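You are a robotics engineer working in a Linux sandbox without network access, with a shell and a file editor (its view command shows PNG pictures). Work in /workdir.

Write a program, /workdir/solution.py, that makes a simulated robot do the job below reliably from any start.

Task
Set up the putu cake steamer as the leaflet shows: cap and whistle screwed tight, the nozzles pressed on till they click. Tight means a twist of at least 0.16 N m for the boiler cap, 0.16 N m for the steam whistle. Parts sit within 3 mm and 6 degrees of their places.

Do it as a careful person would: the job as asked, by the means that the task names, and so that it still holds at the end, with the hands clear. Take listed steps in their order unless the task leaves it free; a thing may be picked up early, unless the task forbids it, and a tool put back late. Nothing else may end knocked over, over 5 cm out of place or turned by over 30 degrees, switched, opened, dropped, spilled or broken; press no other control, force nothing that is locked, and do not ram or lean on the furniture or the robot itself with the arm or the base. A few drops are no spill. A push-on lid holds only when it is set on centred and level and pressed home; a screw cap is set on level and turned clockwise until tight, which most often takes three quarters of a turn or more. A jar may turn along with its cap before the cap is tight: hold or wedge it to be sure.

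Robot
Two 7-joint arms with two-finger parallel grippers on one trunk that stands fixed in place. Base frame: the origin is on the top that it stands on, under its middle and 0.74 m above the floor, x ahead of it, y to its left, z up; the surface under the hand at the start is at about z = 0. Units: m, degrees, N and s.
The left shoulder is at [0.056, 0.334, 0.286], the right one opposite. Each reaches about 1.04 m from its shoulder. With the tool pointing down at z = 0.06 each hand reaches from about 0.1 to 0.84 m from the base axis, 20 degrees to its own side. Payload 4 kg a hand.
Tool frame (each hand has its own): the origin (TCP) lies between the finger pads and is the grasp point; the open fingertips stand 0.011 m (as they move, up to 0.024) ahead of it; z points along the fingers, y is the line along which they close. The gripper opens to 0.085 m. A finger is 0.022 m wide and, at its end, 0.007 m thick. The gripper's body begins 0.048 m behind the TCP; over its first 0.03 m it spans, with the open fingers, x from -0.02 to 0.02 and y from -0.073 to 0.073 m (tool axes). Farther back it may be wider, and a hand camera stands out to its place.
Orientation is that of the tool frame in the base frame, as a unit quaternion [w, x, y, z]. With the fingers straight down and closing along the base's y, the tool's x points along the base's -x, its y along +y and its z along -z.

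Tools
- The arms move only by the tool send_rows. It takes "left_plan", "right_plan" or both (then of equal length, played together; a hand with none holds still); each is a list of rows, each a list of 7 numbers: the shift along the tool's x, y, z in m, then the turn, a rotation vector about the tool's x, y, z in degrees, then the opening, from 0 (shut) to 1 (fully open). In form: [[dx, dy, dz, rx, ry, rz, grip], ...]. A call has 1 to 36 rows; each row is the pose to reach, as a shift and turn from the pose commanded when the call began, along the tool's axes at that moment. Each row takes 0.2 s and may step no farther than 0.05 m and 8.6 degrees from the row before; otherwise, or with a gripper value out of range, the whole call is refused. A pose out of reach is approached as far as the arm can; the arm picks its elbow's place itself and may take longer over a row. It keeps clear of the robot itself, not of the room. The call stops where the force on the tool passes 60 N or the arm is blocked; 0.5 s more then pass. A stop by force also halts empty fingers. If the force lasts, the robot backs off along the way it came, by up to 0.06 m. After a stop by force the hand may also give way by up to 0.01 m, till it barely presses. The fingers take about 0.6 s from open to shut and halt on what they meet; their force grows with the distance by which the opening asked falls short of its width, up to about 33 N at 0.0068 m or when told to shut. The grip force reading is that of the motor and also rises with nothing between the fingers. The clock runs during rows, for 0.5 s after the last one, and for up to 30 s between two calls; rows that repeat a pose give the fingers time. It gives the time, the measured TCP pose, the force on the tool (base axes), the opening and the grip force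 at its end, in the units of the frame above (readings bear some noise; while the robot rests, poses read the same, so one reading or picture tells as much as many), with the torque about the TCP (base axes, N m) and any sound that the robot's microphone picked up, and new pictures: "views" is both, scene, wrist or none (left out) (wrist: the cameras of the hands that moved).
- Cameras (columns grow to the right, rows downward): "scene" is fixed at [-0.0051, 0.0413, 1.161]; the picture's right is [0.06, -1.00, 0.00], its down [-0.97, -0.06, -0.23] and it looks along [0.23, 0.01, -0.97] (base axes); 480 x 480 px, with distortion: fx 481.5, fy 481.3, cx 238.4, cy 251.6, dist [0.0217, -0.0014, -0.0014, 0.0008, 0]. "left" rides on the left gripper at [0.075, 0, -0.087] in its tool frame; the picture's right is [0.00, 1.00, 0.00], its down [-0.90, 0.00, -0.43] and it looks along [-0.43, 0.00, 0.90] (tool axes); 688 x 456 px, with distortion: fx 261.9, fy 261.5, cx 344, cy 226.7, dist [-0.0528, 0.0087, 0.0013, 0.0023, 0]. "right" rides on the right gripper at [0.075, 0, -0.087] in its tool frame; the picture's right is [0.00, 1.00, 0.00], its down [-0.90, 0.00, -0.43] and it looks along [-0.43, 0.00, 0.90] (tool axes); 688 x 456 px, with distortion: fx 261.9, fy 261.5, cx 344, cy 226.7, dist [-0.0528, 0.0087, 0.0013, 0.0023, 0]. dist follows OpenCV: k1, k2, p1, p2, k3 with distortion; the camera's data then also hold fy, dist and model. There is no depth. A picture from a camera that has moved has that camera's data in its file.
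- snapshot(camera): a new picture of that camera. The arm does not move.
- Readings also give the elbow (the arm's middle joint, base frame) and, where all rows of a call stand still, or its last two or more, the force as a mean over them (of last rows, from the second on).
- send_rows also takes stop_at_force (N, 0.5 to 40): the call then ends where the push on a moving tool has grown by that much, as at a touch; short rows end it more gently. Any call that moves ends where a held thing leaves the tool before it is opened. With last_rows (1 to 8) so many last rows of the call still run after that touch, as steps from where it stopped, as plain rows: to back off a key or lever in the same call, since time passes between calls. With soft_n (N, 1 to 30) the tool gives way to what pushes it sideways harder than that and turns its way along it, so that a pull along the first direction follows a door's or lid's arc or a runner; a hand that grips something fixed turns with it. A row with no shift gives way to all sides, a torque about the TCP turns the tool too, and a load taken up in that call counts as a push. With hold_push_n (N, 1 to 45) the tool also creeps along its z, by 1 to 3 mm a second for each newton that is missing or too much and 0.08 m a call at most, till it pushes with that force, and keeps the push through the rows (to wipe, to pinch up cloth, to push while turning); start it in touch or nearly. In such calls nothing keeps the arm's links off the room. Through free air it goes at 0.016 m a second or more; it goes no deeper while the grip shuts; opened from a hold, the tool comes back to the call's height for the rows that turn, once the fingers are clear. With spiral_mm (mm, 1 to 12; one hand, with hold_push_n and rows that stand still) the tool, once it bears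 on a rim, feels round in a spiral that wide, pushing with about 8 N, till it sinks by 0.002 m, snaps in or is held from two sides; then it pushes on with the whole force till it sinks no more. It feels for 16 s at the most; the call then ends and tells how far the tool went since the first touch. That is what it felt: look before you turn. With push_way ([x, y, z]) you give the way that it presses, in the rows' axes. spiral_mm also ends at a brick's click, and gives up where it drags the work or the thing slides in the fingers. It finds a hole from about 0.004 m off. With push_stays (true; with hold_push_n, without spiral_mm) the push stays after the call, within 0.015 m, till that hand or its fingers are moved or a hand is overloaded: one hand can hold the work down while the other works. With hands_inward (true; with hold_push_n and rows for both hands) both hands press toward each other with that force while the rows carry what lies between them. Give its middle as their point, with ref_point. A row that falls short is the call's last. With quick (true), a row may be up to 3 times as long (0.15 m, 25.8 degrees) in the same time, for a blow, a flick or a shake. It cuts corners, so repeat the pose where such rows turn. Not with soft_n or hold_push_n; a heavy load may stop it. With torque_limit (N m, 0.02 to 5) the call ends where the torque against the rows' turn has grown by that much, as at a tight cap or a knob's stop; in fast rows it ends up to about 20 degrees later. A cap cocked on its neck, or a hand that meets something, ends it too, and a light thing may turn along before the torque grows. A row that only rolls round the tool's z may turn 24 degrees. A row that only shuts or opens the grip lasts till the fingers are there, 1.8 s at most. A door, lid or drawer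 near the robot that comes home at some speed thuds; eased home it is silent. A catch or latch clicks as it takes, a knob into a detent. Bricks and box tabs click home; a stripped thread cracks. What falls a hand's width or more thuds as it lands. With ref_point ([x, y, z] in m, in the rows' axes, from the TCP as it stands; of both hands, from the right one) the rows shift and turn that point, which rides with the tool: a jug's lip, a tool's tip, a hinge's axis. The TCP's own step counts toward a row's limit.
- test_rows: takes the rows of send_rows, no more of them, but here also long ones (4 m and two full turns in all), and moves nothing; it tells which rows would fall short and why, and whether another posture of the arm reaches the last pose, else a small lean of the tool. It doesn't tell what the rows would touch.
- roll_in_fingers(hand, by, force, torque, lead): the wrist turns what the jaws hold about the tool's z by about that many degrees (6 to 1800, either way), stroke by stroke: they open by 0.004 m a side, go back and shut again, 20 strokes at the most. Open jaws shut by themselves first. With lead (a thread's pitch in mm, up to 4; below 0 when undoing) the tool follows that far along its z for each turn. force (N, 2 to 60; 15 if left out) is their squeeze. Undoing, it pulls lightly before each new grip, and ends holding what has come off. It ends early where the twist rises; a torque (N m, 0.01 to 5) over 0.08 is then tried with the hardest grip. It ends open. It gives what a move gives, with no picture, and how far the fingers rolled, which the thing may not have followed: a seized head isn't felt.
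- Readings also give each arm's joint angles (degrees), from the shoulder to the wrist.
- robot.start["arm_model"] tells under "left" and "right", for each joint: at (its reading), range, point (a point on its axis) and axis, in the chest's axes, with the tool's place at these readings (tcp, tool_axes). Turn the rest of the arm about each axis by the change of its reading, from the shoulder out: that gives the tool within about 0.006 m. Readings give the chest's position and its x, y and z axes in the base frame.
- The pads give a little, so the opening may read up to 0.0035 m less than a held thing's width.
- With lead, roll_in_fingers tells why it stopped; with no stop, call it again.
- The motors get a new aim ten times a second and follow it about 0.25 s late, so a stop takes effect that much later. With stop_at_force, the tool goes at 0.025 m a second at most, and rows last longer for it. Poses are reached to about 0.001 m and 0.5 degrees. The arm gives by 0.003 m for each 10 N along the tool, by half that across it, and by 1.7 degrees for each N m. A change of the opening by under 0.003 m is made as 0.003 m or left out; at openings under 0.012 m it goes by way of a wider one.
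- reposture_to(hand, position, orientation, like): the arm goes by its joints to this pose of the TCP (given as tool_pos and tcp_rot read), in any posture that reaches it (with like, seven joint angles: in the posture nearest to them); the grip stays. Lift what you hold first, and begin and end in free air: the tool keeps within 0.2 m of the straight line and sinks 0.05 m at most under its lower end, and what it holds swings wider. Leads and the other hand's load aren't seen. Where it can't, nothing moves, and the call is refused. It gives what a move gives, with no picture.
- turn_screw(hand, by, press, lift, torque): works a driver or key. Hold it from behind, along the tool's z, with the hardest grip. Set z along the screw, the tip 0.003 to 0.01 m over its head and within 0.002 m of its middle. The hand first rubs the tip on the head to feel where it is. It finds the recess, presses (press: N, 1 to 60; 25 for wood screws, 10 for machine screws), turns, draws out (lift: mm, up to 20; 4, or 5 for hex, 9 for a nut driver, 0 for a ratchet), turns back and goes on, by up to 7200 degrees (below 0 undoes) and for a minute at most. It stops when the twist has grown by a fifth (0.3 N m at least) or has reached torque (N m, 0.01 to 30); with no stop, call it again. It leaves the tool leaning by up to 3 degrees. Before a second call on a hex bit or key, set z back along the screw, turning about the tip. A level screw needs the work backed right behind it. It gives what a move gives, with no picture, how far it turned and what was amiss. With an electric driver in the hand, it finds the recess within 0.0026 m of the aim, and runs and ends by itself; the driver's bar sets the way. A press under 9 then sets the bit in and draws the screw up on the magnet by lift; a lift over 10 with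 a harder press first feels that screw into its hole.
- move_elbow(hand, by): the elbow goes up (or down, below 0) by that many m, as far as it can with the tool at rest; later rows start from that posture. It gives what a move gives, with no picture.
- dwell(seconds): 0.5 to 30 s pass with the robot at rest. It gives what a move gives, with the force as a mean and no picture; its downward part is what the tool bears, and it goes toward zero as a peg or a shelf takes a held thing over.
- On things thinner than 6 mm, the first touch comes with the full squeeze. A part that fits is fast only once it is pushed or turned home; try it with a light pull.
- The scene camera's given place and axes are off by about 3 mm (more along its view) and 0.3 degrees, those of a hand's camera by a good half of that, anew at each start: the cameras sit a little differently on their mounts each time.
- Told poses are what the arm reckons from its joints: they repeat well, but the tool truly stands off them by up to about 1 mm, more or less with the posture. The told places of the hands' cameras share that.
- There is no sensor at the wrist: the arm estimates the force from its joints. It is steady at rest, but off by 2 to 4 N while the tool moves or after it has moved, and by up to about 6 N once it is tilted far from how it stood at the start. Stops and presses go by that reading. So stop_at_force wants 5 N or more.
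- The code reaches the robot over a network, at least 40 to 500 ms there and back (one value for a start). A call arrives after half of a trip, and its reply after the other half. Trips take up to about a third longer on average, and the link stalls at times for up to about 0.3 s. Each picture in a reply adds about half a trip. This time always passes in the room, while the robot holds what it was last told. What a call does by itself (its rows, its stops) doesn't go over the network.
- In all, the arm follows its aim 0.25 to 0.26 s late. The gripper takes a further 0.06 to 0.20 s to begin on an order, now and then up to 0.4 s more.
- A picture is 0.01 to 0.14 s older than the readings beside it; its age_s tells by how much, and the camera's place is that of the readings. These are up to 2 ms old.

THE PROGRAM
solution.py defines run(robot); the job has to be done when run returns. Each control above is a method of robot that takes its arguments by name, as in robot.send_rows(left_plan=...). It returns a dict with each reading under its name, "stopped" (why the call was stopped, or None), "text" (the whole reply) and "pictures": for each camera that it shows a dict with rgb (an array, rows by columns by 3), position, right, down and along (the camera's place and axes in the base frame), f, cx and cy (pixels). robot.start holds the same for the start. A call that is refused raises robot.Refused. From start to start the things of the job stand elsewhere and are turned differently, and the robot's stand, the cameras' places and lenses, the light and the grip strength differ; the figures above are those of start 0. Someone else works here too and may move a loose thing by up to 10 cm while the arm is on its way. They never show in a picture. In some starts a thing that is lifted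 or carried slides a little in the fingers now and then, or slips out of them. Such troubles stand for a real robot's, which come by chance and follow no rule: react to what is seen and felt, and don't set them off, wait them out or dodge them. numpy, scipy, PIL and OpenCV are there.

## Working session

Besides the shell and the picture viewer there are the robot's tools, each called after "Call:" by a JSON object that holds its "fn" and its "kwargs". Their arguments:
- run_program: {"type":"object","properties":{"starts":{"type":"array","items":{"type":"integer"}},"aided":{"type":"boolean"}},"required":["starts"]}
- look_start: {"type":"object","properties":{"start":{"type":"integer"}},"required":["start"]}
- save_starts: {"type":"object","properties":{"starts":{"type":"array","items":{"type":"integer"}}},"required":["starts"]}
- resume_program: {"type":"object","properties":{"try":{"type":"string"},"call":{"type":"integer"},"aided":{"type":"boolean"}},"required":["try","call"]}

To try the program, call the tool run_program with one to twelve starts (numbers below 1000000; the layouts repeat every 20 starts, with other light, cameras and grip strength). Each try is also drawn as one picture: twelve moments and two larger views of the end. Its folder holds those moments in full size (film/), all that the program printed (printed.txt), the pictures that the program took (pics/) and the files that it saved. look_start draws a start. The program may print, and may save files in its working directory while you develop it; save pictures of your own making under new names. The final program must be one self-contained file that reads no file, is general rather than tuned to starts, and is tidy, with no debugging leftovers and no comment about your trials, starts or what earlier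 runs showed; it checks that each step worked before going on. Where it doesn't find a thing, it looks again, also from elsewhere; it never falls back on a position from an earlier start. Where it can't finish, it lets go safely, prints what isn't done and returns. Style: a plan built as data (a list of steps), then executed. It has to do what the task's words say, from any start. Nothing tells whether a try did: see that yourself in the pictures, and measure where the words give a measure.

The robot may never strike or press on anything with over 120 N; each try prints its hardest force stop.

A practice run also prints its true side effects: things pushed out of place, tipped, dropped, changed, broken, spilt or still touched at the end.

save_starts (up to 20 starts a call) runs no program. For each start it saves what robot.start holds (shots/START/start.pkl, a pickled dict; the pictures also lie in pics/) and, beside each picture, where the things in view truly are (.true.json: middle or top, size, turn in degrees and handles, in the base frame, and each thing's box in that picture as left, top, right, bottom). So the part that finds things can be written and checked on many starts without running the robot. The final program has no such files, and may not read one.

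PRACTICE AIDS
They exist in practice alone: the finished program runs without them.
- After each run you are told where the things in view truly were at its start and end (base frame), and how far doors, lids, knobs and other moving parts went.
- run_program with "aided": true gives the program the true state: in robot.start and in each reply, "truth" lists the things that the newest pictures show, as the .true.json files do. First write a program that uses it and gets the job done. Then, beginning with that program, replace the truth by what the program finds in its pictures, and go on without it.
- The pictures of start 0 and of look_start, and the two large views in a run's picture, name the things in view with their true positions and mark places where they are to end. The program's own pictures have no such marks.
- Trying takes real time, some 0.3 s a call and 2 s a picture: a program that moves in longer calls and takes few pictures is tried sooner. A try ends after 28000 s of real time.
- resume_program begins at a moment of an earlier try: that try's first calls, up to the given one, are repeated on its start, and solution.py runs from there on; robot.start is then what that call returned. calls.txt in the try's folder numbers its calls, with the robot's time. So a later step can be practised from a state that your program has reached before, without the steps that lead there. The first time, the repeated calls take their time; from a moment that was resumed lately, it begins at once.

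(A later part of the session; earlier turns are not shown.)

```bash
cd /workdir/dev; sed -n 1,420p m7_job.py
```

```text
# ---------------------------------------------------------------- the plan

@dataclass(eq=False)
class Step:
    """One part to fit. Heights are those of its base: when it is set on, and when it is fast."""
    kind: Kind
    socket: str
    fastening: str
    seat: float
    home: float

    def __str__(self):
        return f"{self.kind.name} on the {self.socket}"


STUBS = ["stub 1", "stub 2", "stub 3", "stub 4"]
PLAN = [
    Step(CAP, "neck", "thread", 0.128, 0.123),
    Step(WHISTLE, "stud", "thread", 0.124, 0.119),
    *[Step(NOZZLE, stub, "click", 0.115, 0.115) for stub in STUBS],
    *[Step(DISC, stub, "loose", 0.137, 0.137) for stub in STUBS],
    *[Step(GREEN_TUBE, stub, "loose", 0.137, 0.137) for stub in STUBS[0::2]],
    *[Step(YELLOW_TUBE, stub, "loose", 0.137, 0.137) for stub in STUBS[1::2]],
]
# Where the cameras go to look over the table, and to look further for what is still missing.
LOOKOUTS = [(0.37, 0.28, 0.38), (0.24, 0.27, 0.35), (0.33, -0.02, 0.38), (0.37, -0.28, 0.37), (0.21, -0.28, 0.34)]
FURTHER_LOOKOUTS = [(0.3, 0.4, 0.36), (0.16, 0.12, 0.36), (0.16, -0.12, 0.36), (0.25, -0.48, 0.34),
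                    (0.5, -0.1, 0.38), (0.52, -0.42, 0.36)]
BOILER_LOOKOUTS = [(0.3, y, 0.4) for y in (0.0, 0.15, -0.15)]
LOOKOUT_YAWS = (-35, -20, 0, 20, 35, 160, 180, 200)
SHELF = (0.0, 0.03, BOILER_TOP)     # free spot on the boiler where a part is put down for a new grip
# The twist that ends the screwing, stroke by stroke. A weak grip slips before it reaches the first figure,
# so later strokes ask for less, though still for more than "tight" needs.
TWISTS = [0.35] * 13 + [0.28] * 5 + [0.22] * 6
STROKE, PITCH_MM = 120, 1.7
CLICK_FORCE, PIN_FORCE, PULL_FORCE, DRAW_FORCE = 35, 40, 17, 5
LIFT, DRAWS, PULL_SECONDS = 0.095, (0.04, 0.013), 900
MOST_ACTIONS = 24


# ---------------------------------------------------------------- choosing how to take and to put

YAWS = np.arange(0, 360, 15)
LEANS = (0, 12, 24, 35, 45, 55, -14, -28)
LYING_LEANS = np.arange(-40, 65, 8)
COMFORTABLE, AWKWARD, REGRIP_COST, DRAW_COST = 7.0, 16.0, 6.0, 8.0


@dataclass(eq=False)
class Way:
    """A hand's way from a posture in free air to a pose at the work."""
    hand: Hand
    posture: np.ndarray
    position: np.ndarray
    frame: np.ndarray
    cost: float
    thing: Thing = None
    gap: float = None                   # the opening on the way, if the fingers are empty
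    shift: np.ndarray = None            # how far the thing is to be drawn, if it isn't to be gripped
    to_shelf: bool = False


def cheapest(ways):
    return min((way for way in ways if way), key=lambda way: way.cost, default=None)


def best_way(hand, options, poses, extra=0.0, **details):
    if len(options.which) == 0:
        return None
    costs = options.costs + extra + travel_cost(options.postures, hand.posture)
    for posture in hand.barred:
        costs += 5 * (np.abs(options.postures - posture).max(1) < 0.5)
    i = costs.argmin()
    if np.isinf(costs[i]):
        return None
    return Way(hand, options.postures[i], poses[0][options.which[i]], poses[1][options.which[i]], costs[i], **details)


def grip_width(thing):
    return 2 * thing.kind.solid.radius_at(thing.grip[0])


def grip_poses(thing, floor, leans):
    """Tool poses that hold the thing with the fingers closing square to its axis, and the lean of each."""
    (height, depth), width = thing.grip, grip_width(thing)
    yaws = YAWS if thing.stands else np.degrees(np.arctan2(thing.axis[1], thing.axis[0])) + np.array([0, 180])
    yaws, leans, rolls = (a.ravel() for a in np.meshgrid(yaws, leans, [0] if thing.stands else [0, -16, 16]))
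    frames, tip = axis_turns(thing.axis, np.radians(rolls)) @ tool_frame(yaws, leans), fingertip(width)
    on_pad = np.c_[-0.006 * np.clip(leans / 15, -1, 1), 0 * leans, np.full(len(leans), tip - depth)]
    positions = thing.origin + thing.axis * height - np.einsum("nij,nj->ni", frames, on_pad)
    corner = [0.011, (width + GRIP_PLAY) / 2 + 0.007]
    lowest = positions[:, 2] + tip * frames[:, 2, 2] - np.abs(frames[:, 2, :2]) @ corner
    return positions + np.outer(np.maximum(floor + 0.0015 - lowest, 0), UP), frames, leans


def held_pose(thing, position, frame):
    """The thing in the tool frame, once the fingers have centred it."""
    held = thing.seen_from(position, frame)
    axis = unit(held.axis * [1, 0, 1])
    return Thing(thing.kind, (held.origin + (held.axis - axis) * thing.grip[0]) * [1, 0, 1], axis)


def put_poses(held, spot, tilt, yaws):
    """Tool poses at which the held part rests on the spot with this tilt, and the lean of each."""
    poses = []
    for signed_tilt in {tilt, -tilt}:
        lean = (np.degrees(np.arctan2(held.axis[0], -held.axis[2])) + signed_tilt + 180) % 360 - 180
        frame = tool_frame(0, lean)
        frame = turn_between(frame @ held.axis, turn([0, 1, 0], signed_tilt) @ UP) @ frame
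        poses += [(turn(UP, yaw) @ frame, lean) for yaw in yaws]
    frames, leans = (np.array(a) for a in zip(*poses))
    return resting(held.kind, spot, tilt).middle - frames @ held.middle, frames, leans


def put_options(hand, held, width, step=None, tilt=None, spot=None):
    """How the hand can put a held part on the step's socket or, with a tilt given, down on the spot or shelf."""
    room, direct = hand.room, tilt is None
    if spot is None:
        spot = room.on_boiler(*SOCKETS[step.socket][1], step.seat) if direct else room.on_boiler(*SHELF)
    positions, frames, leans = put_poses(held, spot, tilt or 0, yaw_of(hand.frame) + YAWS)
    aside = np.cross(frames[:, :, 1], UP) * np.clip(0.04 + 0.0008 * leans, 0.01, 0.075)[:, None]
    above = UP * max(0.05, room.top() - spot[2] + 0.014)
    path = [(positions + offset, frames) for offset in (0, above / 2, above, above + aside)]
    options = hand.options(path, width + GRIP_PLAY, [step.socket] if direct else [])
    options.costs += (leans[options.which] / 45) ** 2 + (0 if direct else REGRIP_COST + tilt / 25)
    return options, (positions, frames)


def ways_to_shelf(hand):
    """The best way for each tilt and rough heading in which the held part can be put down, the cheapest first."""
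    ways = []
    for tilt in hand.held.kind.perches:
        options, poses = put_options(hand, hand.held, hand.gap, tilt=tilt)
        axes = poses[1][options.which] @ hand.held.axis
        groups = np.round(np.arctan2(axes[:, 1], axes[:, 0]) / np.radians(60)) * (tilt > 0)
        ways += [best_way(hand, options.only(groups == group), poses, to_shelf=True) for group in np.unique(groups)]
    return sorted(filter(None, ways), key=lambda way: way.cost)


def way_to_regrip(hand, step):
    """A way to put the held part down so that it can be taken well for the step."""
    totals = {}
    for way in ways_to_shelf(hand):
        take = way_to_take([hand, hand.other], [hand.held.carried(way.position, way.frame)], step, [])
        totals[way] = way.cost + (take.cost if take else 100)
        if take and take.cost < COMFORTABLE:
            break
    return min(totals, key=totals.get, default=None)


def way_aside(hand):
    """A way to put the held part down on an open spot of a tray, away from where it is, or else on the shelf."""
    room, ways = hand.room, []
    for origin, frame in room.trays:
        spots = origin + grid(0.03, 0.09, 0.09, 0) @ frame.T + UP * TRAY_FLOOR
        near = np.array([hand.position] + [thing.middle for thing in room.loose])[:, :2]
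        apart = np.minimum(spatial.distance.cdist(spots[:, :2], near).min(1), room.distance(spots + UP * 0.12))
        for i, tilt in product(np.argsort(-apart)[:6], hand.held.kind.perches):
            if apart[i] > 0.06:
                ways.append(best_way(hand, *put_options(hand, hand.held, hand.gap, tilt=tilt, spot=spots[i]),
                                     0.5 / apart[i]))
    return cheapest(ways) or cheapest(ways_to_shelf(hand))


def way_to_put(hand, step):
    direct = best_way(hand, *put_options(hand, hand.held, hand.gap, step))
    if hand.unsure:
        return way_to_regrip(hand, step) or direct
    return direct if direct and direct.cost < COMFORTABLE else cheapest([direct, way_to_regrip(hand, step)])


def ways_to_take(hand, thing, step, shelf_tilts, failures):
    """The best grip for each lean, reckoned together with putting the part where it has to go."""
    width = grip_width(thing)
    positions, frames, leans = grip_poses(thing, thing.lowest, LEANS if thing.stands else LYING_LEANS)
    takes = hand.options([(positions + UP * rise, frames) for rise in (0, LIFT / 2, LIFT)], width + GRIP_PLAY, [thing])
    takes.costs += 5 * np.abs(frames[takes.which, 2, 1])
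    if tray := hand.room.catching_tray(thing):      # gripped across the rim, it can't tip over it in a pull
        along_rim = tray[1][:, np.argmin(np.abs((thing.origin - tray[0]) @ tray[1])[:2] - TRAY_HALF)]
        takes.costs += 10 * (frames[takes.which, :, 1] @ along_rim) ** 2
    for position, frame in failures:
        alike = np.linalg.norm(positions - position, axis=1) < 0.02
        takes.costs += 4 * (alike & (np.abs(frames[:, :, 1] @ frame[:, 1]) > 0.9))[takes.which]
    groups = np.array([np.round(np.arctan2(*(thing.axis @ frame)[[0, 2]]), 1) for frame in frames])
    groups = (leans if thing.stands else groups + 10 * leans)[takes.which]
    for group, tilt in product(np.unique(groups), shelf_tilts):
        chosen = groups == group
        first = takes.which[chosen][0]
        puts, _ = put_options(hand, held_pose(thing, positions[first], frames[first]), width, step, tilt)
        if len(puts.which):
            onward = (puts.costs + travel_cost(takes.postures[chosen][:, None], puts.postures)).min(1)
            yield best_way(hand, takes.only(chosen), (positions, frames), onward + (leans[first] / 45) ** 2,
                           thing=thing, gap=width + GRIP_PLAY)


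def way_to_take(hands, things, step, failures):
    best = None
    for shelf_tilts in ([None], step.kind.perches):
        for thing in things:
            best = cheapest([best] + [way for hand in hands
                                      for way in ways_to_take(hand, thing, step, shelf_tilts, failures)])
            if best and best.cost < COMFORTABLE:
                return best
    return best


def choose_foot(hands, tube, step):
    """A tube's ends are alike: of a lying one, the end that suits the hands better counts as its foot."""
    as_it_is = way_to_take(hands, [tube], step, [])
    tube.become(tube.turned_over())
    if cheapest([as_it_is, way_to_take(hands, [tube], step, [])]) is as_it_is:
        tube.become(tube.turned_over())


def way_to_turn(hands, thing, socket):
    """An upright grip on a part that sits on its thread, with room for a whole stroke."""
    positions, frames, _ = grip_poses(thing, 0, [0])
    path = [(positions, frames @ turn(UP, roll)) for roll in np.linspace(STROKE, 0, 7)]
    path.append((positions + UP * LIFT, frames))
    gap = grip_width(thing) + GRIP_PLAY
    return cheapest(best_way(hand, hand.options(path, gap, [socket]), (positions, frames), thing=thing, gap=gap)
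                    for hand in hands)


def touch_poses(points, frames):
    """The places of the TCP at which the lowest edge of the shut fingertips is on the points."""
    edge = np.c_[-0.011 * np.sign(np.round(frames[:, 2, 0], 2)), np.tile([0, fingertip(0)], (len(frames), 1))]
    return points - np.einsum("nij,nj->ni", frames, edge)


def cost_of_place(room, thing, point):
    """For a place where no hand can take the thing yet: the more open and central, the cheaper."""
    around = point + np.vstack([grid(0.05, 0.1, 0.1, 0) + UP * height for height in (0.04, 0.1)])
    crowding = np.exp(-np.maximum(room.distance(around, [thing]), 0) / 0.03).mean()
    return 60 + 300 * np.linalg.norm(point - MAP_MIDDLE) + 300 * crowding


def way_to_draw(hands, thing, step):
    """A way to lay the shut fingers on a flat or lying part and draw it to where it is easier to take."""
    if thing.stands and thing.kind not in (CAP, DISC):
        return None
    room, origin, ways = hands[0].room, thing.origin, []
    outline = np.vstack([thing.outline(thing.middle + UP), thing.outline(thing.middle - UP)])
    height = thing.kind.solid.height / 2 if thing.stands else thing.grip[0]
    top = np.r_[(origin + thing.axis * height)[:2], outline[:, 2].max()]
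    bulk = np.vstack([thing.middle + (outline - thing.middle) * share for share in (0.2, 0.5, 0.8)])
    frames = tool_frame(*(a.ravel() for a in np.meshgrid(YAWS[::2], (0, 15, -15, 30, 45, 60))))
    for heading, length in product(range(0, 360, 45), DRAWS):
        shift = turn(UP, heading) @ [length, 0, 0]
        jams = np.maximum(-room.distance(bulk + np.linspace(0, shift, 6)[:, None], [thing]), 0).mean(1)
        if jams.max() > jams[0] + 0.00002 or abs(room.floor(top + 1.5 * shift) - room.floor(top)) > 0.01:
            continue
        poses = touch_poses(top + unit(shift) * 0.008 * thing.stands, frames), frames
        path = [(poses[0] + offset, frames) for offset in (shift + UP * LIFT, shift, 0, UP * LIFT)]
        options = {hand: hand.options(path, 0, [thing]) for hand in hands}
        way = cheapest(best_way(hand, own, poses, 3 * np.abs(frames[own.which, 2, 0]), thing=thing, gap=0, shift=shift)
                       for hand, own in options.items())
        if way:
            thing.origin = origin + shift
            take = way_to_take(hands, [thing], step, [])
            thing.origin = origin
            way.cost += DRAW_COST + (take.cost if take else cost_of_place(room, thing, top + shift))
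            ways.append(way)
    return cheapest(ways)


def way_to_clear(hands, thing, step):
    """A way to take a part of another kind that stands too close to the thing."""
    room, ways = hands[0].room, []
    for other in [other for other in room.loose if other.kind is not thing.kind]:
        apart, its_step = np.linalg.norm(other.middle - thing.middle), next(s for s in PLAN if s.kind is other.kind)
        if apart < 0.1 and (way := way_to_take(hands, [other], its_step, [])):
            room.loose.remove(other)
            take = way_to_take(hands, [thing], step, [])
            room.loose.append(other)
            ways.append(replace(way, cost=way.cost + DRAW_COST + (take.cost if take else 100 + 500 * apart)))
    return cheapest(ways)


def way_to_press(hand, thing, tray):
    """The best way to set the shut fingers on a tray so that it stays flat while a part is pulled off it."""
    spots, pulled = grid(0.03, 0.12, 0.12, 0), (thing.middle - tray[0]) @ tray[1]
    bearing = (PIN_FORCE * spots - PULL_FORCE * pulled) / (PIN_FORCE - PULL_FORCE)
    steady = (TRAY_HALF - np.abs(bearing[:, :2])).min(1)
    frames = tool_frame(*(a.ravel() for a in np.meshgrid(YAWS[::2], (0, 20, -20, 38))))
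    spot, frame = (a.ravel() for a in np.meshgrid(np.flatnonzero(steady > 0), range(len(frames))))
    frames = frames[frame]
    positions = touch_poses(tray[0] + spots[spot] @ tray[1].T + UP * TRAY_FLOOR, frames)
    options = hand.options([(positions + UP * rise, frames) for rise in (0, LIFT)], 0)
    return best_way(hand, options, (positions, frames), 4 * np.exp(-steady[spot[options.which]] / 0.03))


def way_to_pin(hands, thing, step, tray):
    """A way to hold a tray down that leaves the other hand room to take a part off it."""
    plans = []
    for take in filter(None, (way for hand in hands for way in ways_to_take(hand, thing, step, [None], []))):
        hand = take.hand
        gripping = hand.arm.follow(take.posture[None], take.position[None], take.frame[None], 8)[0][0]
        hand.post = np.vstack([hand.bulk(posture, grip_width(thing) + GRIP_PLAY) + [0, 0, 0, 0.02]
                               for posture in (take.posture, gripping)])
        pin = way_to_press(hand.other, thing, tray)
        hand.post = None
        if pin:
            plans.append(replace(pin, cost=pin.cost + take.cost))
    return cheapest(plans)


def eyes_over(point):
    return [point * [1, 1, 0] + offset for offset in ((0.03, 0, 0.33), (-0.05, 0.06, 0.37), (-0.03, -0.08, 0.4))]


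def way_to_look(hands, eye, yaws):
    frames = tool_frame(*(a.ravel() for a in np.meshgrid(yaws, (8, 16, 25))))
    poses = np.asarray(eye) - frames @ CAMERA_IN_TOOL, frames
    return cheapest(best_way(hand, hand.options([poses], FULL_GAP), poses, 3.0 * (eye[1] * hand.arm.shoulder[1] < 0))
                    for hand in hands)


# ---------------------------------------------------------------- doing the job

class Job:
    def __init__(self, robot):
        self.robot, self.room = robot, Room()
        self.hands = [Hand(name, robot, self.room) for name in HANDS]
        self.hands[0].other, self.hands[1].other = self.hands[::-1]
        self.engaged = set()            # the steps whose part has clicked or been turned, and can't come off
        self.tight = set()
        self.lost = []                  # parts that are no longer where they were
        self.faint = set()              # parts that seemed gone, but were found again in the same place
        self.failed_grips = []
        self.shaken = False             # whether something fell since the steamer was last looked over
        self.target, self.socket_offset = None, NOWHERE

    @property
    def holder(self):
        return next((hand for hand in self.hands if hand.held), None)

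    def is_on(self, step):
        return any(kind is step.kind for kind, _ in self.room.stacks[step.socket])

    def is_done(self, step):
        return self.is_on(step) and (step.fastening != "thread" or step in self.tight)

    def expected(self, step, height):
        return Thing(step.kind, self.room.on_boiler(*SOCKETS[step.socket][1], height), UP)

    def sits(self, thing, step, height):
        """Whether the thing is upright on the step's socket, and no higher than that."""
        aside = np.hypot(*(thing.middle - self.expected(step, height).middle)[:2])
        return aside < 0.003 and step.home - 0.004 < thing.origin[2] < height + 0.004 and thing.tilt < 6

    # ------------------------------------------------------------ looking

    def views_from(self, eyes, yaws=YAWS):
        """Takes a free hand's camera to one place after another; gives that hand and its view."""
        for eye in eyes:
            way = way_to_look([hand for hand in self.hands if not hand.held and hand.post is None], eye, yaws)
            if way is None:
                continue
            try:
                way.hand.set_gap(FULL_GAP)
                way.hand.travel(way.posture)
            except Dropped:
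                raise
            except StepFailed:
                continue
            yield way.hand, way.hand.look()

    def views_of(self, point, hand=None):
        """Views of a point: first the given hand's from where it is, then new ones from above."""
        if hand:
            yield hand.look()
        yield from (view for _, view in self.views_from(eyes_over(point)))

    def survey(self):
        """Looks over the table, calibrates the cameras and finds what stands on it."""
        start = self.robot.start
        shots = [(hand, View(start["pictures"][hand.name], hand.gap, hand.mount)) for hand in self.hands
                 if hand.name in start["pictures"]]
        shots += self.views_from(LOOKOUTS, LOOKOUT_YAWS)
        for hand in self.hands:
            own = [view for shooter, view in shots if shooter is hand and view.gap > FULL_GAP - 0.002]
            hand.mount = find_mount(own) if own else hand.mount
        views, room = [view for _, view in shots], self.room
        room.leaflet = find_leaflet(views) or room.leaflet
        for name, normal, stretch in (("left", LEVEL[1], (0.05, 0.42)), ("back", LEVEL[0], (-0.4, 0.0))):
            room.walls[name] = find_wall(views, normal, stretch) or room.walls[name]
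        self.seek_boiler(views)
        room.trays = find_trays(views, room)
        for kind in sorted(dict.fromkeys(step.kind for step in PLAN), key=lambda kind: -kind.solid.height):
            guesses = guess_parts(views, room, kind, kind.rests[:1])
            room.loose += real_parts(views, room, guesses)[:self.missing(kind)]

    def look_again(self, kind):
        """Finds the trays anew, and has the loose parts of a kind looked for anew."""
        room = self.room
        trays = find_trays([view for _, view in self.views_from(LOOKOUTS, LOOKOUT_YAWS)], room)
        room.trays = max(trays, room.trays, key=len)
        for thing in [thing for thing in room.loose if thing.kind is kind]:
            self.lose(thing)

    def seek_boiler(self, views):
        further = self.views_from(BOILER_LOOKOUTS + FURTHER_LOOKOUTS, LOOKOUT_YAWS)
        while not (pose := find_boiler(views, self.room)):
            if not (shot := next(further, None)):
                raise Hopeless("the boiler was not found")
            views = views[-2:] + [shot[1]]
        self.room.boiler = pose

    def follow_boiler(self, views, hidden=None):
        """Brings the boiler's pose up to date; tells whether the views show it at all."""
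        pose, fit = fit_boiler(views, self.room, *self.room.boiler, hidden)
        if fit.support * min(1.0, fit.count / 50) < BOILER_SUPPORT:
            pose = find_boiler(views, self.room)
        if pose:
            self.room.boiler = pose
        return pose is not None

    def review(self, view, target):
        """Brings the loose parts up to date with a view, for someone may have moved them."""
```

```bash
cd /workdir/dev; sed -n 421,822p m7_job.py
```

```text
        room = self.room
        for thing in sorted(room.loose, key=lambda thing: thing is not target):
            hidden = room.hider([thing])
            if not shows(view, thing, hidden):
                continue
            seen, likeness = examine([view], thing, hidden, expected=True)
            if likeness > LIKENESS:
                if thing is target:
                    thing.become(settled(view, room, right_way_round(view, seen, hidden), hidden))
            elif thing not in self.faint:
                room.loose.remove(thing)
                moved = real_parts([view], room, guess_parts([view], room, thing.kind, thing.kind.rests))[:1]
                room.loose += moved or [thing]
                if thing is target and not moved:
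                    self.lose(thing)

    def check(self, hand, step, height):
        """Makes sure by pictures that the part sits on its socket; if not, it counts as lost."""
        for view in self.views_of(self.expected(step, height).middle, hand):
            self.follow_boiler([view])
            hidden = self.room.hider([step.socket])
            seen, likeness = examine([view], self.expected(step, height), hidden, (0.002, 0.002, 0.001, 3, 3, 1),
                                     search=0, expected=True)
            if likeness > LIKENESS and self.sits(right_way_round(view, seen, hidden), step, height):
                return seen
        if step not in self.engaged:
            self.room.stacks[step.socket].pop()
            self.lose(self.expected(step, height))
        raise StepFailed(f"the {step} is not in its place")

    def look_over(self):
        """Checks that no part has been knocked off the steamer."""
        self.shaken = False
        hand = next(self.views_from(eyes_over(self.room.boiler[0])), [None])[0]
        for socket in SOCKETS:
            fitted = [step for step in PLAN if step.socket == socket and self.is_on(step)]
            if fitted and fitted[-1].fastening == "loose":
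                with suppress(StepFailed):
                    self.check(hand, fitted[-1], fitted[-1].home)

    def aim(self, hand, step):
        """Looks whether the held part has slid, and measures the socket that it is to go on."""
        views, held = [hand.look()], hand.held
        hand.unsure |= has_slid(hand.grip_view, views[0], held)

        def hidden(view, points):
            return hidden_by([held.carried(view.tcp, view.tool).body], view, points)

        def socket_shown():
            shape, origin, frame = self.room.fittings(step.socket)[-1]
            whole = len(shape.edges((views[-1].eye - origin) @ frame)[0])
            return len(visible_edges(views[-1], shape, origin, frame, hidden)[0]) > 0.7 * whole

        if not socket_shown():
            inward = np.sign((self.room.boiler[0] - hand.position) @ hand.frame[:, 1])
            hand.move(hand.position + hand.frame[:, 1] * inward * 0.04 + UP * 0.01)
            views.append(hand.look())
        self.socket_offset = NOWHERE
        if not self.follow_boiler(views, hidden):
            hand.rise(0.08)
            return self.seek_boiler([hand.look()])
        shape, origin, frame = self.room.fittings(step.socket)[-1]
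        fit = fit_edges(views, lambda values, _: [(shape, origin + np.r_[values, 0], frame)], [0.0006] * 2,
                        hidden=hidden, reaches=(2, 1.5, 1.5))
        self.socket_offset = np.r_[fit.values, 0] * (fit.support > 0.3)

    # ------------------------------------------------------------ searching

    def missing(self, kind):
        """How many parts of a kind are unaccounted for."""
        known = [thing.kind for thing in self.room.loose + [hand.held for hand in self.hands if hand.held]]
        return sum(step.kind is kind and not self.is_on(step) for step in PLAN) - known.count(kind)

    def lose(self, thing):
        """Notes that a part is no longer where it was."""
        if thing in self.room.loose:
            self.room.loose.remove(thing)
        self.lost.append(thing)

    def seek(self, kind):
        """The loose parts of a kind, after a search for whatever has been lost."""
        while self.lost:
            thing = self.lost.pop()
            eyes = eyes_over(thing.middle) + LOOKOUTS + FURTHER_LOOKOUTS
            if self.missing(thing.kind) > 0 and self.find(thing.kind, eyes):
                self.faint.update(found for found in self.room.loose[-1:]
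                                  if np.linalg.norm(found.middle - thing.middle) < 0.005)
        if not any(thing.kind is kind for thing in self.room.loose):
            if not self.find(kind, BOILER_LOOKOUTS + FURTHER_LOOKOUTS + LOOKOUTS):
                raise Hopeless(f"no {kind.name} was found")
        return [thing for thing in self.room.loose if thing.kind is kind]

    def find(self, kind, eyes):
        """Looks from place to place for a part that isn't known: at rest, or else leaning on something."""
        views, refuted = [], []
        for _, view in self.views_from(eyes):
            views.append(view)
            guesses = guess_parts([view], self.room, kind, kind.rests, FLOORS) + self.seats(kind)
            if self.confirm(view, guesses, refuted):
                return True
        return any(self.confirm(view, guess_parts([view], self.room, kind, kind.any_tilt, ANY_FLOOR), refuted)
                   for view in views)

    def seats(self, kind):
        """A part of this kind as it would sit on each socket that is ready to take one."""
        ready = [next((step for step in PLAN if step.socket == socket and not self.is_on(step)), None)
                 for socket in SOCKETS]
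        return [replace(self.expected(step, step.seat), kind=kind) for step in ready
                if step and step.kind.solid is kind.solid]

    def confirm(self, view, guesses, refuted):
        """Takes a closer look at the best guesses of one view; one that is borne out joins the loose parts."""
        guesses = [guess for guess in guesses if not any(map(guess.overlaps, refuted))]
        for guess in real_parts([view], self.room, guesses, FAINT_LIKENESS)[:2]:
            kind, views = guess.kind, [view, *islice(self.views_of(guess.middle), 2)]
            floors = [floor for floor in ANY_FLOOR if abs(floor - guess.lowest) < 0.03]
            others = guess_parts(views[-1:], self.room, kind, kind.any_tilt, floors, guess.middle)
            if found := real_parts(views, self.room, [guess, *filter(guess.overlaps, others + self.seats(kind))]):
                self.room.loose.append(found[0])
                return True
            refuted.append(guess)
        return False

    # ------------------------------------------------------------ taking

    def approach(self, choose, observe, what):
        """Brings a hand to the start of the best way, looking and choosing anew until the choice stands."""
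        looked = None
        for _ in range(6):
            way = choose()
            if way is None:
                raise StepFailed(f"no hand can {what}")
            stands = looked and looked.hand is way.hand and np.linalg.norm(way.position - looked.position) < 0.02
            if way.gap is not None:
                way.hand.set_gap(way.gap)
            way.hand.other.rest()
            if not stands or np.abs(way.posture - way.hand.posture).max() > 4 * SAME_POSTURE:
                way.hand.travel(way.posture)
            if stands:
                return way
            observe(way)
            looked = way
        raise StepFailed(f"things kept moving while trying to {what}")

    def take(self, step):
        """Takes a part for the step. One that is caught on a tray's rim comes last, with the tray held."""
        things = self.seek(step.kind)
        for thing in things:
            if step.fastening != "click" and self.sits(thing, step, step.seat):
                self.room.loose.remove(thing)
                return self.room.stacks[step.socket].append((step.kind, step.seat))
        if all(map(self.room.catching_tray, things)):
            if pin := way_to_pin(self.hands, things[0], step, self.room.catching_tray(things[0])):
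                with self.tray_held(pin):
                    return self.take_with([pin.hand.other], step)
        return self.take_with(self.hands, step)

    @contextmanager
    def tray_held(self, pin):
        """One hand holds a tray down meanwhile."""
        hand = pin.hand
        hand.other.rest()
        hand.set_gap(0)
        hand.travel(pin.posture)
        try:
            hand.move(pin.position - UP * 0.004, pin.frame, 0.005, stop_at_force=8)
            hand.post = hand.bulk() + [0, 0, 0, 0.008]
            yield
        finally:
            hand.post = None
            hand.line_up(pin.position + UP * LIFT, pin.frame)

    def way_to_get(self, hands, step):
        """The best way to take a part for the step or, if the fingers have no room, to make room."""
        things, socket = self.seek(step.kind), self.expected(step, 0).origin
        things = ([thing for thing in things if self.room.floor(thing.middle) == BOILER_TOP]
                  or [thing for thing in things if not self.room.catching_tray(thing)] or things[:1])
        things.sort(key=lambda thing: (thing is not self.target, np.linalg.norm(thing.middle - socket)))
        for thing in things:
            if thing.kind.solid is TUBE and not thing.stands:
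                choose_foot(hands, thing, step)
        take = way_to_take(hands, things, step, self.failed_grips)
        if take and take.cost < AWKWARD:
            return take
        return cheapest([take] + [way(hands, thing, step) for way in (way_to_draw, way_to_clear) for thing in things])

    def take_with(self, hands, step):
        """Grips and lifts a part; if the fingers have no room round it, draws it along or lifts its neighbour."""
        def observe(way):
            self.target = way.thing
            self.review(way.hand.look(), way.thing)

        self.target = None
        way = self.approach(lambda: self.way_to_get(hands, step), observe, f"take the {step.kind.name}")
        if way.shift is None:
            self.reach_down(way)
            self.grip_and_lift(way)
        else:
            self.draw(way)

    def draw(self, way):
        """Lays the shut fingers lightly on a part and draws it along."""
        hand = way.hand
        hand.line_up(way.position + UP * 0.02, way.frame)
        if not hand.move(way.position - UP * 0.025, step=0.003, stop_at_force=5):
            hand.push(-UP, DRAW_FORCE, along=way.shift)
            way.thing.origin = way.thing.origin + way.shift
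        hand.rise(LIFT)

    def reach_down(self, way):
        """Lowers the open fingers round a part, by feel."""
        hand = way.hand
        hand.line_up(way.position + UP * LIFT, way.frame)
        for _ in range(2):
            hand.move(way.position, way.frame, 0.005, stop_at_force=8)
            if np.linalg.norm(hand.position - way.position) < 0.0035:
                return
        self.failed_grips.append((way.position, way.frame))
        hand.move(way.position + UP * LIFT)
        if way.thing in self.room.loose:
            self.lose(way.thing)
        raise StepFailed(f"something is in the way of the {way.thing.kind.name}")

    def grip_and_lift(self, way):
        hand, thing = way.hand, way.thing
        hand.set_gap(0)
        if not -0.004 < hand.gap - grip_width(thing) < 0.0018:
            self.failed_grips.append((way.position, way.frame))
            self.lose(thing)
            hand.set_gap(max(hand.gap + GRIP_PLAY / 2, way.gap))
            hand.rise(LIFT)
            raise StepFailed(f"the fingers missed the {thing.kind.name}")
        self.room.loose.remove(thing)
        hand.held, hand.unsure = held_pose(thing, hand.position, hand.frame), False
        hand.grip_view = hand.look()
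        if hand.other.post is not None:
            self.ease_out(hand)
        hand.move(way.position + UP * LIFT, step=0.01)

    def ease_out(self, hand):
        """Pulls gently and steadily on a part that is caught on the held tray, until it comes free."""
        free = hand.position[2] + 0.025
        hand.other.push(-UP, PIN_FORCE, push_stays=True)
        for _ in range(PULL_SECONDS // 20):
            hand.push(UP, PULL_FORCE)
            if hand.position[2] > free:
                return
            hand.call("dwell", seconds=20)
        hand.let_go()
        raise Hopeless("a part is stuck fast on its tray")

    # ------------------------------------------------------------ fitting

    def put(self, hand, step):
        """Puts the held part on its socket or, if this grip doesn't allow that, down for a new grip."""
        way = self.approach(lambda: way_to_put(hand, step), lambda _: self.aim(hand, step), f"put the {step}")
        if way.to_shelf:
            return self.put_down(way)
        position = way.position + self.socket_offset
        clear = position + UP * (hand.position[2] - position[2])
        hand.line_up(clear, way.frame)
        hand.line_up(position + UP * (self.room.top(step.socket) - step.seat + 0.006), way.frame)
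        if not (self.press_on(hand, step) if step.fastening == "click" else self.set_on(hand, step, position)):
            hand.unsure = True
            hand.move(clear)
            raise StepFailed(f"the {step} did not go home")
        hand.let_go()
        hand.rise(LIFT)
        self.room.stacks[step.socket].append((step.kind, step.seat))
        self.check(hand, step, step.seat)

    def put_aside(self, hand):
        """Gets the held part out of the way."""
        if not (way := way_aside(hand)):
            raise StepFailed(f"there is no room for the {hand.held.kind.name}")
        hand.other.rest()
        hand.travel(way.posture)
        self.put_down(way)

    def put_down(self, way):
        """Sets the held part down, by feel."""
        hand = way.hand
        hand.line_up(np.r_[way.position[:2], hand.position[2]], way.frame)
        hand.line_up(way.position + UP * 0.045, way.frame)
        hand.move(way.position - UP * 0.012, step=0.002, stop_at_force=6)
        self.room.loose.append(hand.held.carried(way.position, way.frame))
        hand.let_go()
        hand.rise(LIFT)

    def set_on(self, hand, step, position):
        """Lowers the part over its socket; where it lands on the rim, it feels for the way in."""
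        slack = min(0.004, (self.room.top(step.socket) - step.seat) / 2)
        hand.move(position - UP * 0.003, step=0.002, stop_at_force=6)
        if hand.position[2] > position[2] + slack:
            hand.push(-UP, 8, spiral_mm=4)
        return abs(hand.position[2] - position[2]) < slack + 0.001

    def press_on(self, hand, step):
        """Presses the part over its socket, feeling for the way in; tells whether it clicked."""
        hand.heard = ""
        hand.push(-UP, CLICK_FORCE, spiral_mm=4)
        if "snap" in hand.heard or "click" in hand.heard:
            self.engaged.add(step)
        return step in self.engaged

    def tighten(self, step):
        """Takes the part upright and turns it, stroke by stroke, until it bears the twist."""
        def choose():
            return way_to_turn(self.hands, self.target, step.socket)

        def observe(way):
            seen = self.check(way.hand, step, step.seat)
            self.target = Thing(step.kind, np.r_[seen.origin[:2], step.seat], UP)

        self.target = self.expected(step, step.seat)
        way = self.approach(choose, observe, f"turn the {step}")
        hand, lowest = way.hand, way.position[2] + step.home - step.seat
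        self.reach_down(way)
        self.engaged.add(step)
        for twist in TWISTS:
            reply = hand.call("roll_in_fingers", hand=hand.name, by=STROKE, force=30, torque=twist, lead=PITCH_MM)
            hand.opening = min(hand.gap / FULL_GAP, 1.0)
            if reply["stopped"]:
                break
            hand.move(np.r_[way.position[:2], max(hand.position[2], lowest)], way.frame)
        hand.rise(LIFT)
        if "twist" not in (reply["stopped"] or ""):
            raise StepFailed(f"the {step} did not get tight")
        self.room.stacks[step.socket][-1] = (step.kind, step.home)
        self.check(hand, step, step.home)
        self.tight.add(step)

    # ------------------------------------------------------------ following the plan

    def carry_out(self, step):
        """Does what the step still needs until it is done, and mends what goes wrong on the way."""
        for hand in self.hands:
            hand.barred.clear()
        setbacks = 0
        for _ in range(MOST_ACTIONS):
            try:
                if setbacks >= 3 and not self.holder:
                    setbacks = 0
                    self.look_again(step.kind)
                elif self.is_on(step):
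                    self.tighten(step)
                elif self.holder and self.holder.held.kind is not step.kind:
                    self.put_aside(self.holder)
                elif self.holder:
                    self.put(self.holder, step)
                else:
                    self.take(step)
            except Dropped as drop:
                print(f"{drop}; looking for it")
                self.shaken = True
                self.lose(drop.thing)
                drop.hand.withdraw(grip_width(drop.thing) + GRIP_PLAY)
            except Hopeless:
                raise
            except StepFailed as trouble:
                print(f"{trouble}; trying again")
                setbacks += 1
            if self.is_done(step):
                return
        raise Hopeless(f"the {step} keeps failing")

    def steps_left(self):
        return [step for step in PLAN if not self.is_done(step)]

    def follow_plan(self):
        """Carries out the steps in their order; one whose part has been knocked off comes again."""
        for _ in range(2 * len(PLAN)):
            if self.steps_left():
                self.carry_out(self.steps_left()[0])
                if self.shaken or not self.steps_left():
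                    self.look_over()

    def stand_clear(self):
        """Puts down what is still held and folds both arms away."""
        if hand := self.holder:
            with suppress(StepFailed):
                self.put_aside(hand)
        if hand := self.holder:
            with suppress(StepFailed):
                hand.rise(-hand.position[2], step=0.005, stop_at_force=6)
                hand.let_go()
                hand.rise(LIFT)
        for hand in self.hands:
            with suppress(StepFailed):
                hand.rest()


def run(robot):
    job = Job(robot)
    try:
        job.survey()
        job.follow_plan()
    except StepFailed as trouble:
        print(f"Giving up: {trouble}.")
    job.stand_clear()
    left = job.steps_left()
    print("Not done: " + "; ".join(map(str, left)) if left else "The steamer is set up.")
```

```bash
cd /workdir/dev; cat dbg.py; echo -----; cat inj.py; echo -----; cat x_.py | head -50; ls ../runs | tail -30
```

```text
# ======== debugging wrapper
import pickle as _pk, time as _tm, traceback as _tb
_run = run
_log = open('log.txt', 'w', buffering=1)
_st = {'t': 0.0, 'n': 0, 'calls': 0, 'truth': None}
def L(*a):
    print(f"{_st['t']:6.1f} #{_st['calls']}", *[np.round(x, 4).tolist() if isinstance(x, (np.ndarray, np.floating, float)) else x for x in a], file=_log)
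_print = print
class _Spy:
    def __init__(s, r): s.r = r; s.start = r.start; s.Refused = r.Refused
    def __getattr__(s, name):
        f = getattr(s.r, name)
        def g(**kw):
            try: rep = f(**kw)
            except s.r.Refused as e:
                L('REFUSED', name, str(e)[:200]); raise
            _st['t'] = rep.get('time', _st['t']); _st['calls'] += 1
            if rep.get('truth'): _st['truth'] = rep['truth']
            if name != 'snapshot':
                h = kw.get('hand') or ('left' if 'left_plan' in kw else 'right')
                o = {k: v for k, v in kw.items() if k in ('stop_at_force', 'hold_push_n', 'spiral_mm', 'by')}
                ex = {k: v for k, v in rep.items() if not k.startswith(('left', 'right', 'chest', 'truth', 'text', 'pict', 'time', 'arm_')) and v}
                L('   ', name[:4], h[0], o or '', rep[h + '_tool_pos'], 'F', rep[h + '_wrist_force'], 'g', rep[h + '_finger_gap'], 'q', [round(v) for v in rep[h + '_joint angles']], str(ex).replace('stopped in row ', '').replace('; the commanded pose is now the measured one', '').replace('the force on the tool changed by as much as was asked', 'touch')[:300] if ex else '')
            else:
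                _st['n'] += 1; _st['pic'] = rep['pictures'][kw['camera']]
            return rep
        return g
def _wrap(owner, name, show):
    f = getattr(owner, name) if isinstance(owner, type) else owner[name]
    def g(*a, **k):
        t0 = _tm.process_time()
        try: r = f(*a, **k)
        except StepFailed as e:
            L('FAIL', name, e); raise
        show(r, a, _tm.process_time() - t0)
        return r
    setattr(owner, name, g) if isinstance(owner, type) else owner.__setitem__(name, g)
def _th(t): return f"{t.kind.name} o={np.round(t.origin * 1000, 1).tolist()} a={np.round(t.axis, 3).tolist()}"
def _true(name, near):
    T = [t for t in _st['truth'] or [] if name.split()[0 if 'tube' in name else -1] in t['name'] and (name != 'boiler' or 'cap' not in t['name'])]
    if not T: return ''
    t = min(T, key=lambda t: np.linalg.norm(np.array(t['centre'])[:2] - near[:2]))
    return f"TRUE err={np.round((near - t['centre']) * 1000, 1).tolist()} tilt={t['tilt']} yaw={t['yaw']}"
def _way(r, a, dt):
    if len(a) == 4 and a[3] == [] and a[3] is not _st.get('fg') and _st.get('fg') is not None and len(a[1]) == 1: return
    if r is None: L('no way', round(dt, 1)); return
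    L('way', r.hand.name, 'cost', round(float(r.cost), 1), 'yaw', round(yaw_of(r.frame)), 'lean', round(float(np.degrees(np.arctan2(r.frame[2, 0], -r.frame[2, 2])))), r.position, 'shelf' if r.to_shelf else '', _th(r.thing) if r.thing else '', _true(r.thing.kind.name, r.thing.middle) if r.thing else '', f'cpu {dt:.1f}')
for _n in ('way_to_take', 'way_to_put', 'way_to_turn', 'way_to_pin', 'way_to_draw'): _wrap(globals(), _n, _way)
def _look(r, a, dt):
    h = a[0]; rm = h.room
    ser = lambda t: (t.kind.name, t.origin, t.axis)
    _pk.dump({'pic': _st['pic'], 'gap': h.gap, 'mount': h.mount, 'hand': h.name, 'truth': _st['truth'], 'held': h.held and ser(h.held), 'boiler': rm.boiler, 'trays': rm.trays,
              'loose': [ser(t) for t in rm.loose], 'stacks': {s: [(k.name, z) for k, z in v] for s, v in rm.stacks.items()}, 'leaflet': rm.leaflet[1:], 'walls': {k: w[0].middle[0] - 0.5 for k, w in rm.walls.items()}}, open(f"v{_st['n']:03d}.pkl", 'wb'))
    L('look', _st['n'], h.name)
_wrap(Hand, 'look', _look)
_wrap(Job, '__init__', lambda r, a, dt: _st.update(fg=a[0].failed_grips, job=a[0]))
_wrap(Job, 'survey', lambda r, a, dt: L('survey', f'cpu {dt:.1f}', len(a[0].room.loose), 'things', [np.round(h.mount * [1000, 1000, 1000, 1, 1, 1], 2).tolist() for h in a[0].hands]))
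_wrap(Job, 'take', lambda r, a, dt: L('took', a[0].holder and _th(a[0].holder.held)))
_wrap(Job, 'aim', lambda r, a, dt: L('aim offset', a[0].socket_offset * 1000, 'UNSURE' if a[1].unsure else '', _true(a[1].held.kind.name, a[1].held.carried(a[1].position, a[1].frame).middle)))
_wrap(Job, 'check', lambda r, a, dt: L('check ok', (r.middle - a[0].expected(a[2], a[3]).middle) * 1000, round(r.tilt, 1), _true(r.kind.name, r.middle)))
_wrap(Job, 'carry_out', lambda r, a, dt: L('DONE', a[1]))
for _n in ('put', 'tighten', 'seek'): _wrap(Job, _n, lambda r, a, dt: None)
_wrap(Job, 'find', lambda r, a, dt: L('FIND', a[1].name, r and (_th(a[0].room.loose[-1]), round(a[0].room.loose[-1].tilt), _true(a[1].name, a[0].room.loose[-1].middle)), f'cpu {dt:.0f}'))
_wrap(Job, 'confirm', lambda r, a, dt: L('confirm', r, len(a[2]), 'refuted', [np.round(t.middle, 3).tolist() for t in a[3]]))
_wrap(Job, 'draw', lambda r, a, dt: L('DRAW', a[1].shift))
_wrap(Job, 'look_over', lambda r, a, dt: L('looked over'))
_wrap(globals(), 'fit_boiler', lambda r, a, dt: len(a[0]) < 3 and L('boiler', r[0][0] * 1000, round(yaw_of(r[0][1]), 2), 'sup', round(r[1].support, 2), r[1].count, _true('boiler', r[0][0] + UP * 0.068)))
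_ex = examine
def examine(*a, **k):
    r = _ex(*a, **k)
    if k.get('expected'): L('  examine', a[1].kind.name, np.round(r[0].middle[:2], 3), round(float(r[1]), 2), _true(r[0].kind.name, r[0].middle))
    return r
def run(robot):
    try: _run(_Spy(robot))
    except Exception:
        L(_tb.format_exc()); _print('CRASH', _tb.format_exc()[-300:])
-----

# ======== drop injection (debug only)
_rng = np.random.default_rng()
_inj = {'n': 0, 'p': 0.16, 'most': 6}
def _maybe_drop(hand, where, p=1.0):
    if hand.held and hand.other.post is None and _inj['n'] < _inj['most'] and _rng.random() < _inj['p'] * p:
        _inj['n'] += 1
        L('INJECT', where, hand.held.kind.name, hand.position)
        g = min(1.0, (hand.gap + 0.008) / FULL_GAP)
        hand.robot.send_rows(**{hand.name + '_plan': [[0, 0, 0, 0, 0, 0, g]] * 2}, views='none')
        hand.call('send_rows', **{hand.name + '_plan': [[0, 0, 0, 0, 0, 0, 0.0]]}, views='none')
_gal, _sw = Job.grip_and_lift, Hand.swing_to
def _gal2(self, way):
    _gal(self, way); _maybe_drop(way.hand, 'lift')
def _sw2(self, posture, halvings=3):
    if self.held and halvings == 3 and np.abs(posture - self.posture).max() > 0.3:
        _sw(self, self.posture + (posture - self.posture) * _rng.uniform(0.3, 1.0)); _maybe_drop(self, 'carry', 1.3)
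    _sw(self, posture, halvings)
Job.grip_and_lift, Hand.swing_to = _gal2, _sw2
-----
from rv import *
idx=pickle.load(open('/tmp/idx.pkl','rb'))
rng=np.random.default_rng(0)
for lo,hi in ((0,3),(170,180)):
  c=[i for i in idx if 'cap' in i['name'] and lo<=i['tilt']<=hi and not i['held'] and i['off']<45]
  rows=[]
  for i in [c[j] for j in rng.permutation(len(c))[:60]]:
    d=lv(i['run'],i['n']); v=view_of(d); hid=lambda v,p:np.zeros(len(p),bool)
    t=resting(CAP,i['c']-UP*0.00825,lo and 180)
    t,l=examine([v],t,hid)
    if l<0.3: continue
    a=np.linspace(0,2*np.pi,48,endpoint=False); top=t.middle+UP*0.00825; row=[]
    for r in (0.013,0.015,0.016,0.017,0.018):
        p=top+np.c_[r*np.cos(a),r*np.sin(a),0*a]; row.append(v.evidence(v.project(p),v.normals(p,np.c_[-np.sin(a),np.cos(a),0*a])).mean())
    rows.append(row+[i['dist'],l])
  rows=np.array(rows); print(lo,len(rows)); print(np.percentile(rows,[0,50,95,100],0)); 
  if lo==0: print(' near',np.percentile(rows[rows[:,5]<0.3],[50,100],0))
024_start1
024_start11
024_start14
024_start3
024_start5
024_start7
025_start10
025_start12
025_start13
025_start5
025_start8
025_start9
026_start15
026_start16
026_start17
026_start18
026_start19
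026_start20
027_start22
027_start24
027_start26
027_start29
027_start33
027_start36
028_start23
028_start24
028_start27
028_start31
028_start36
028_start38
```

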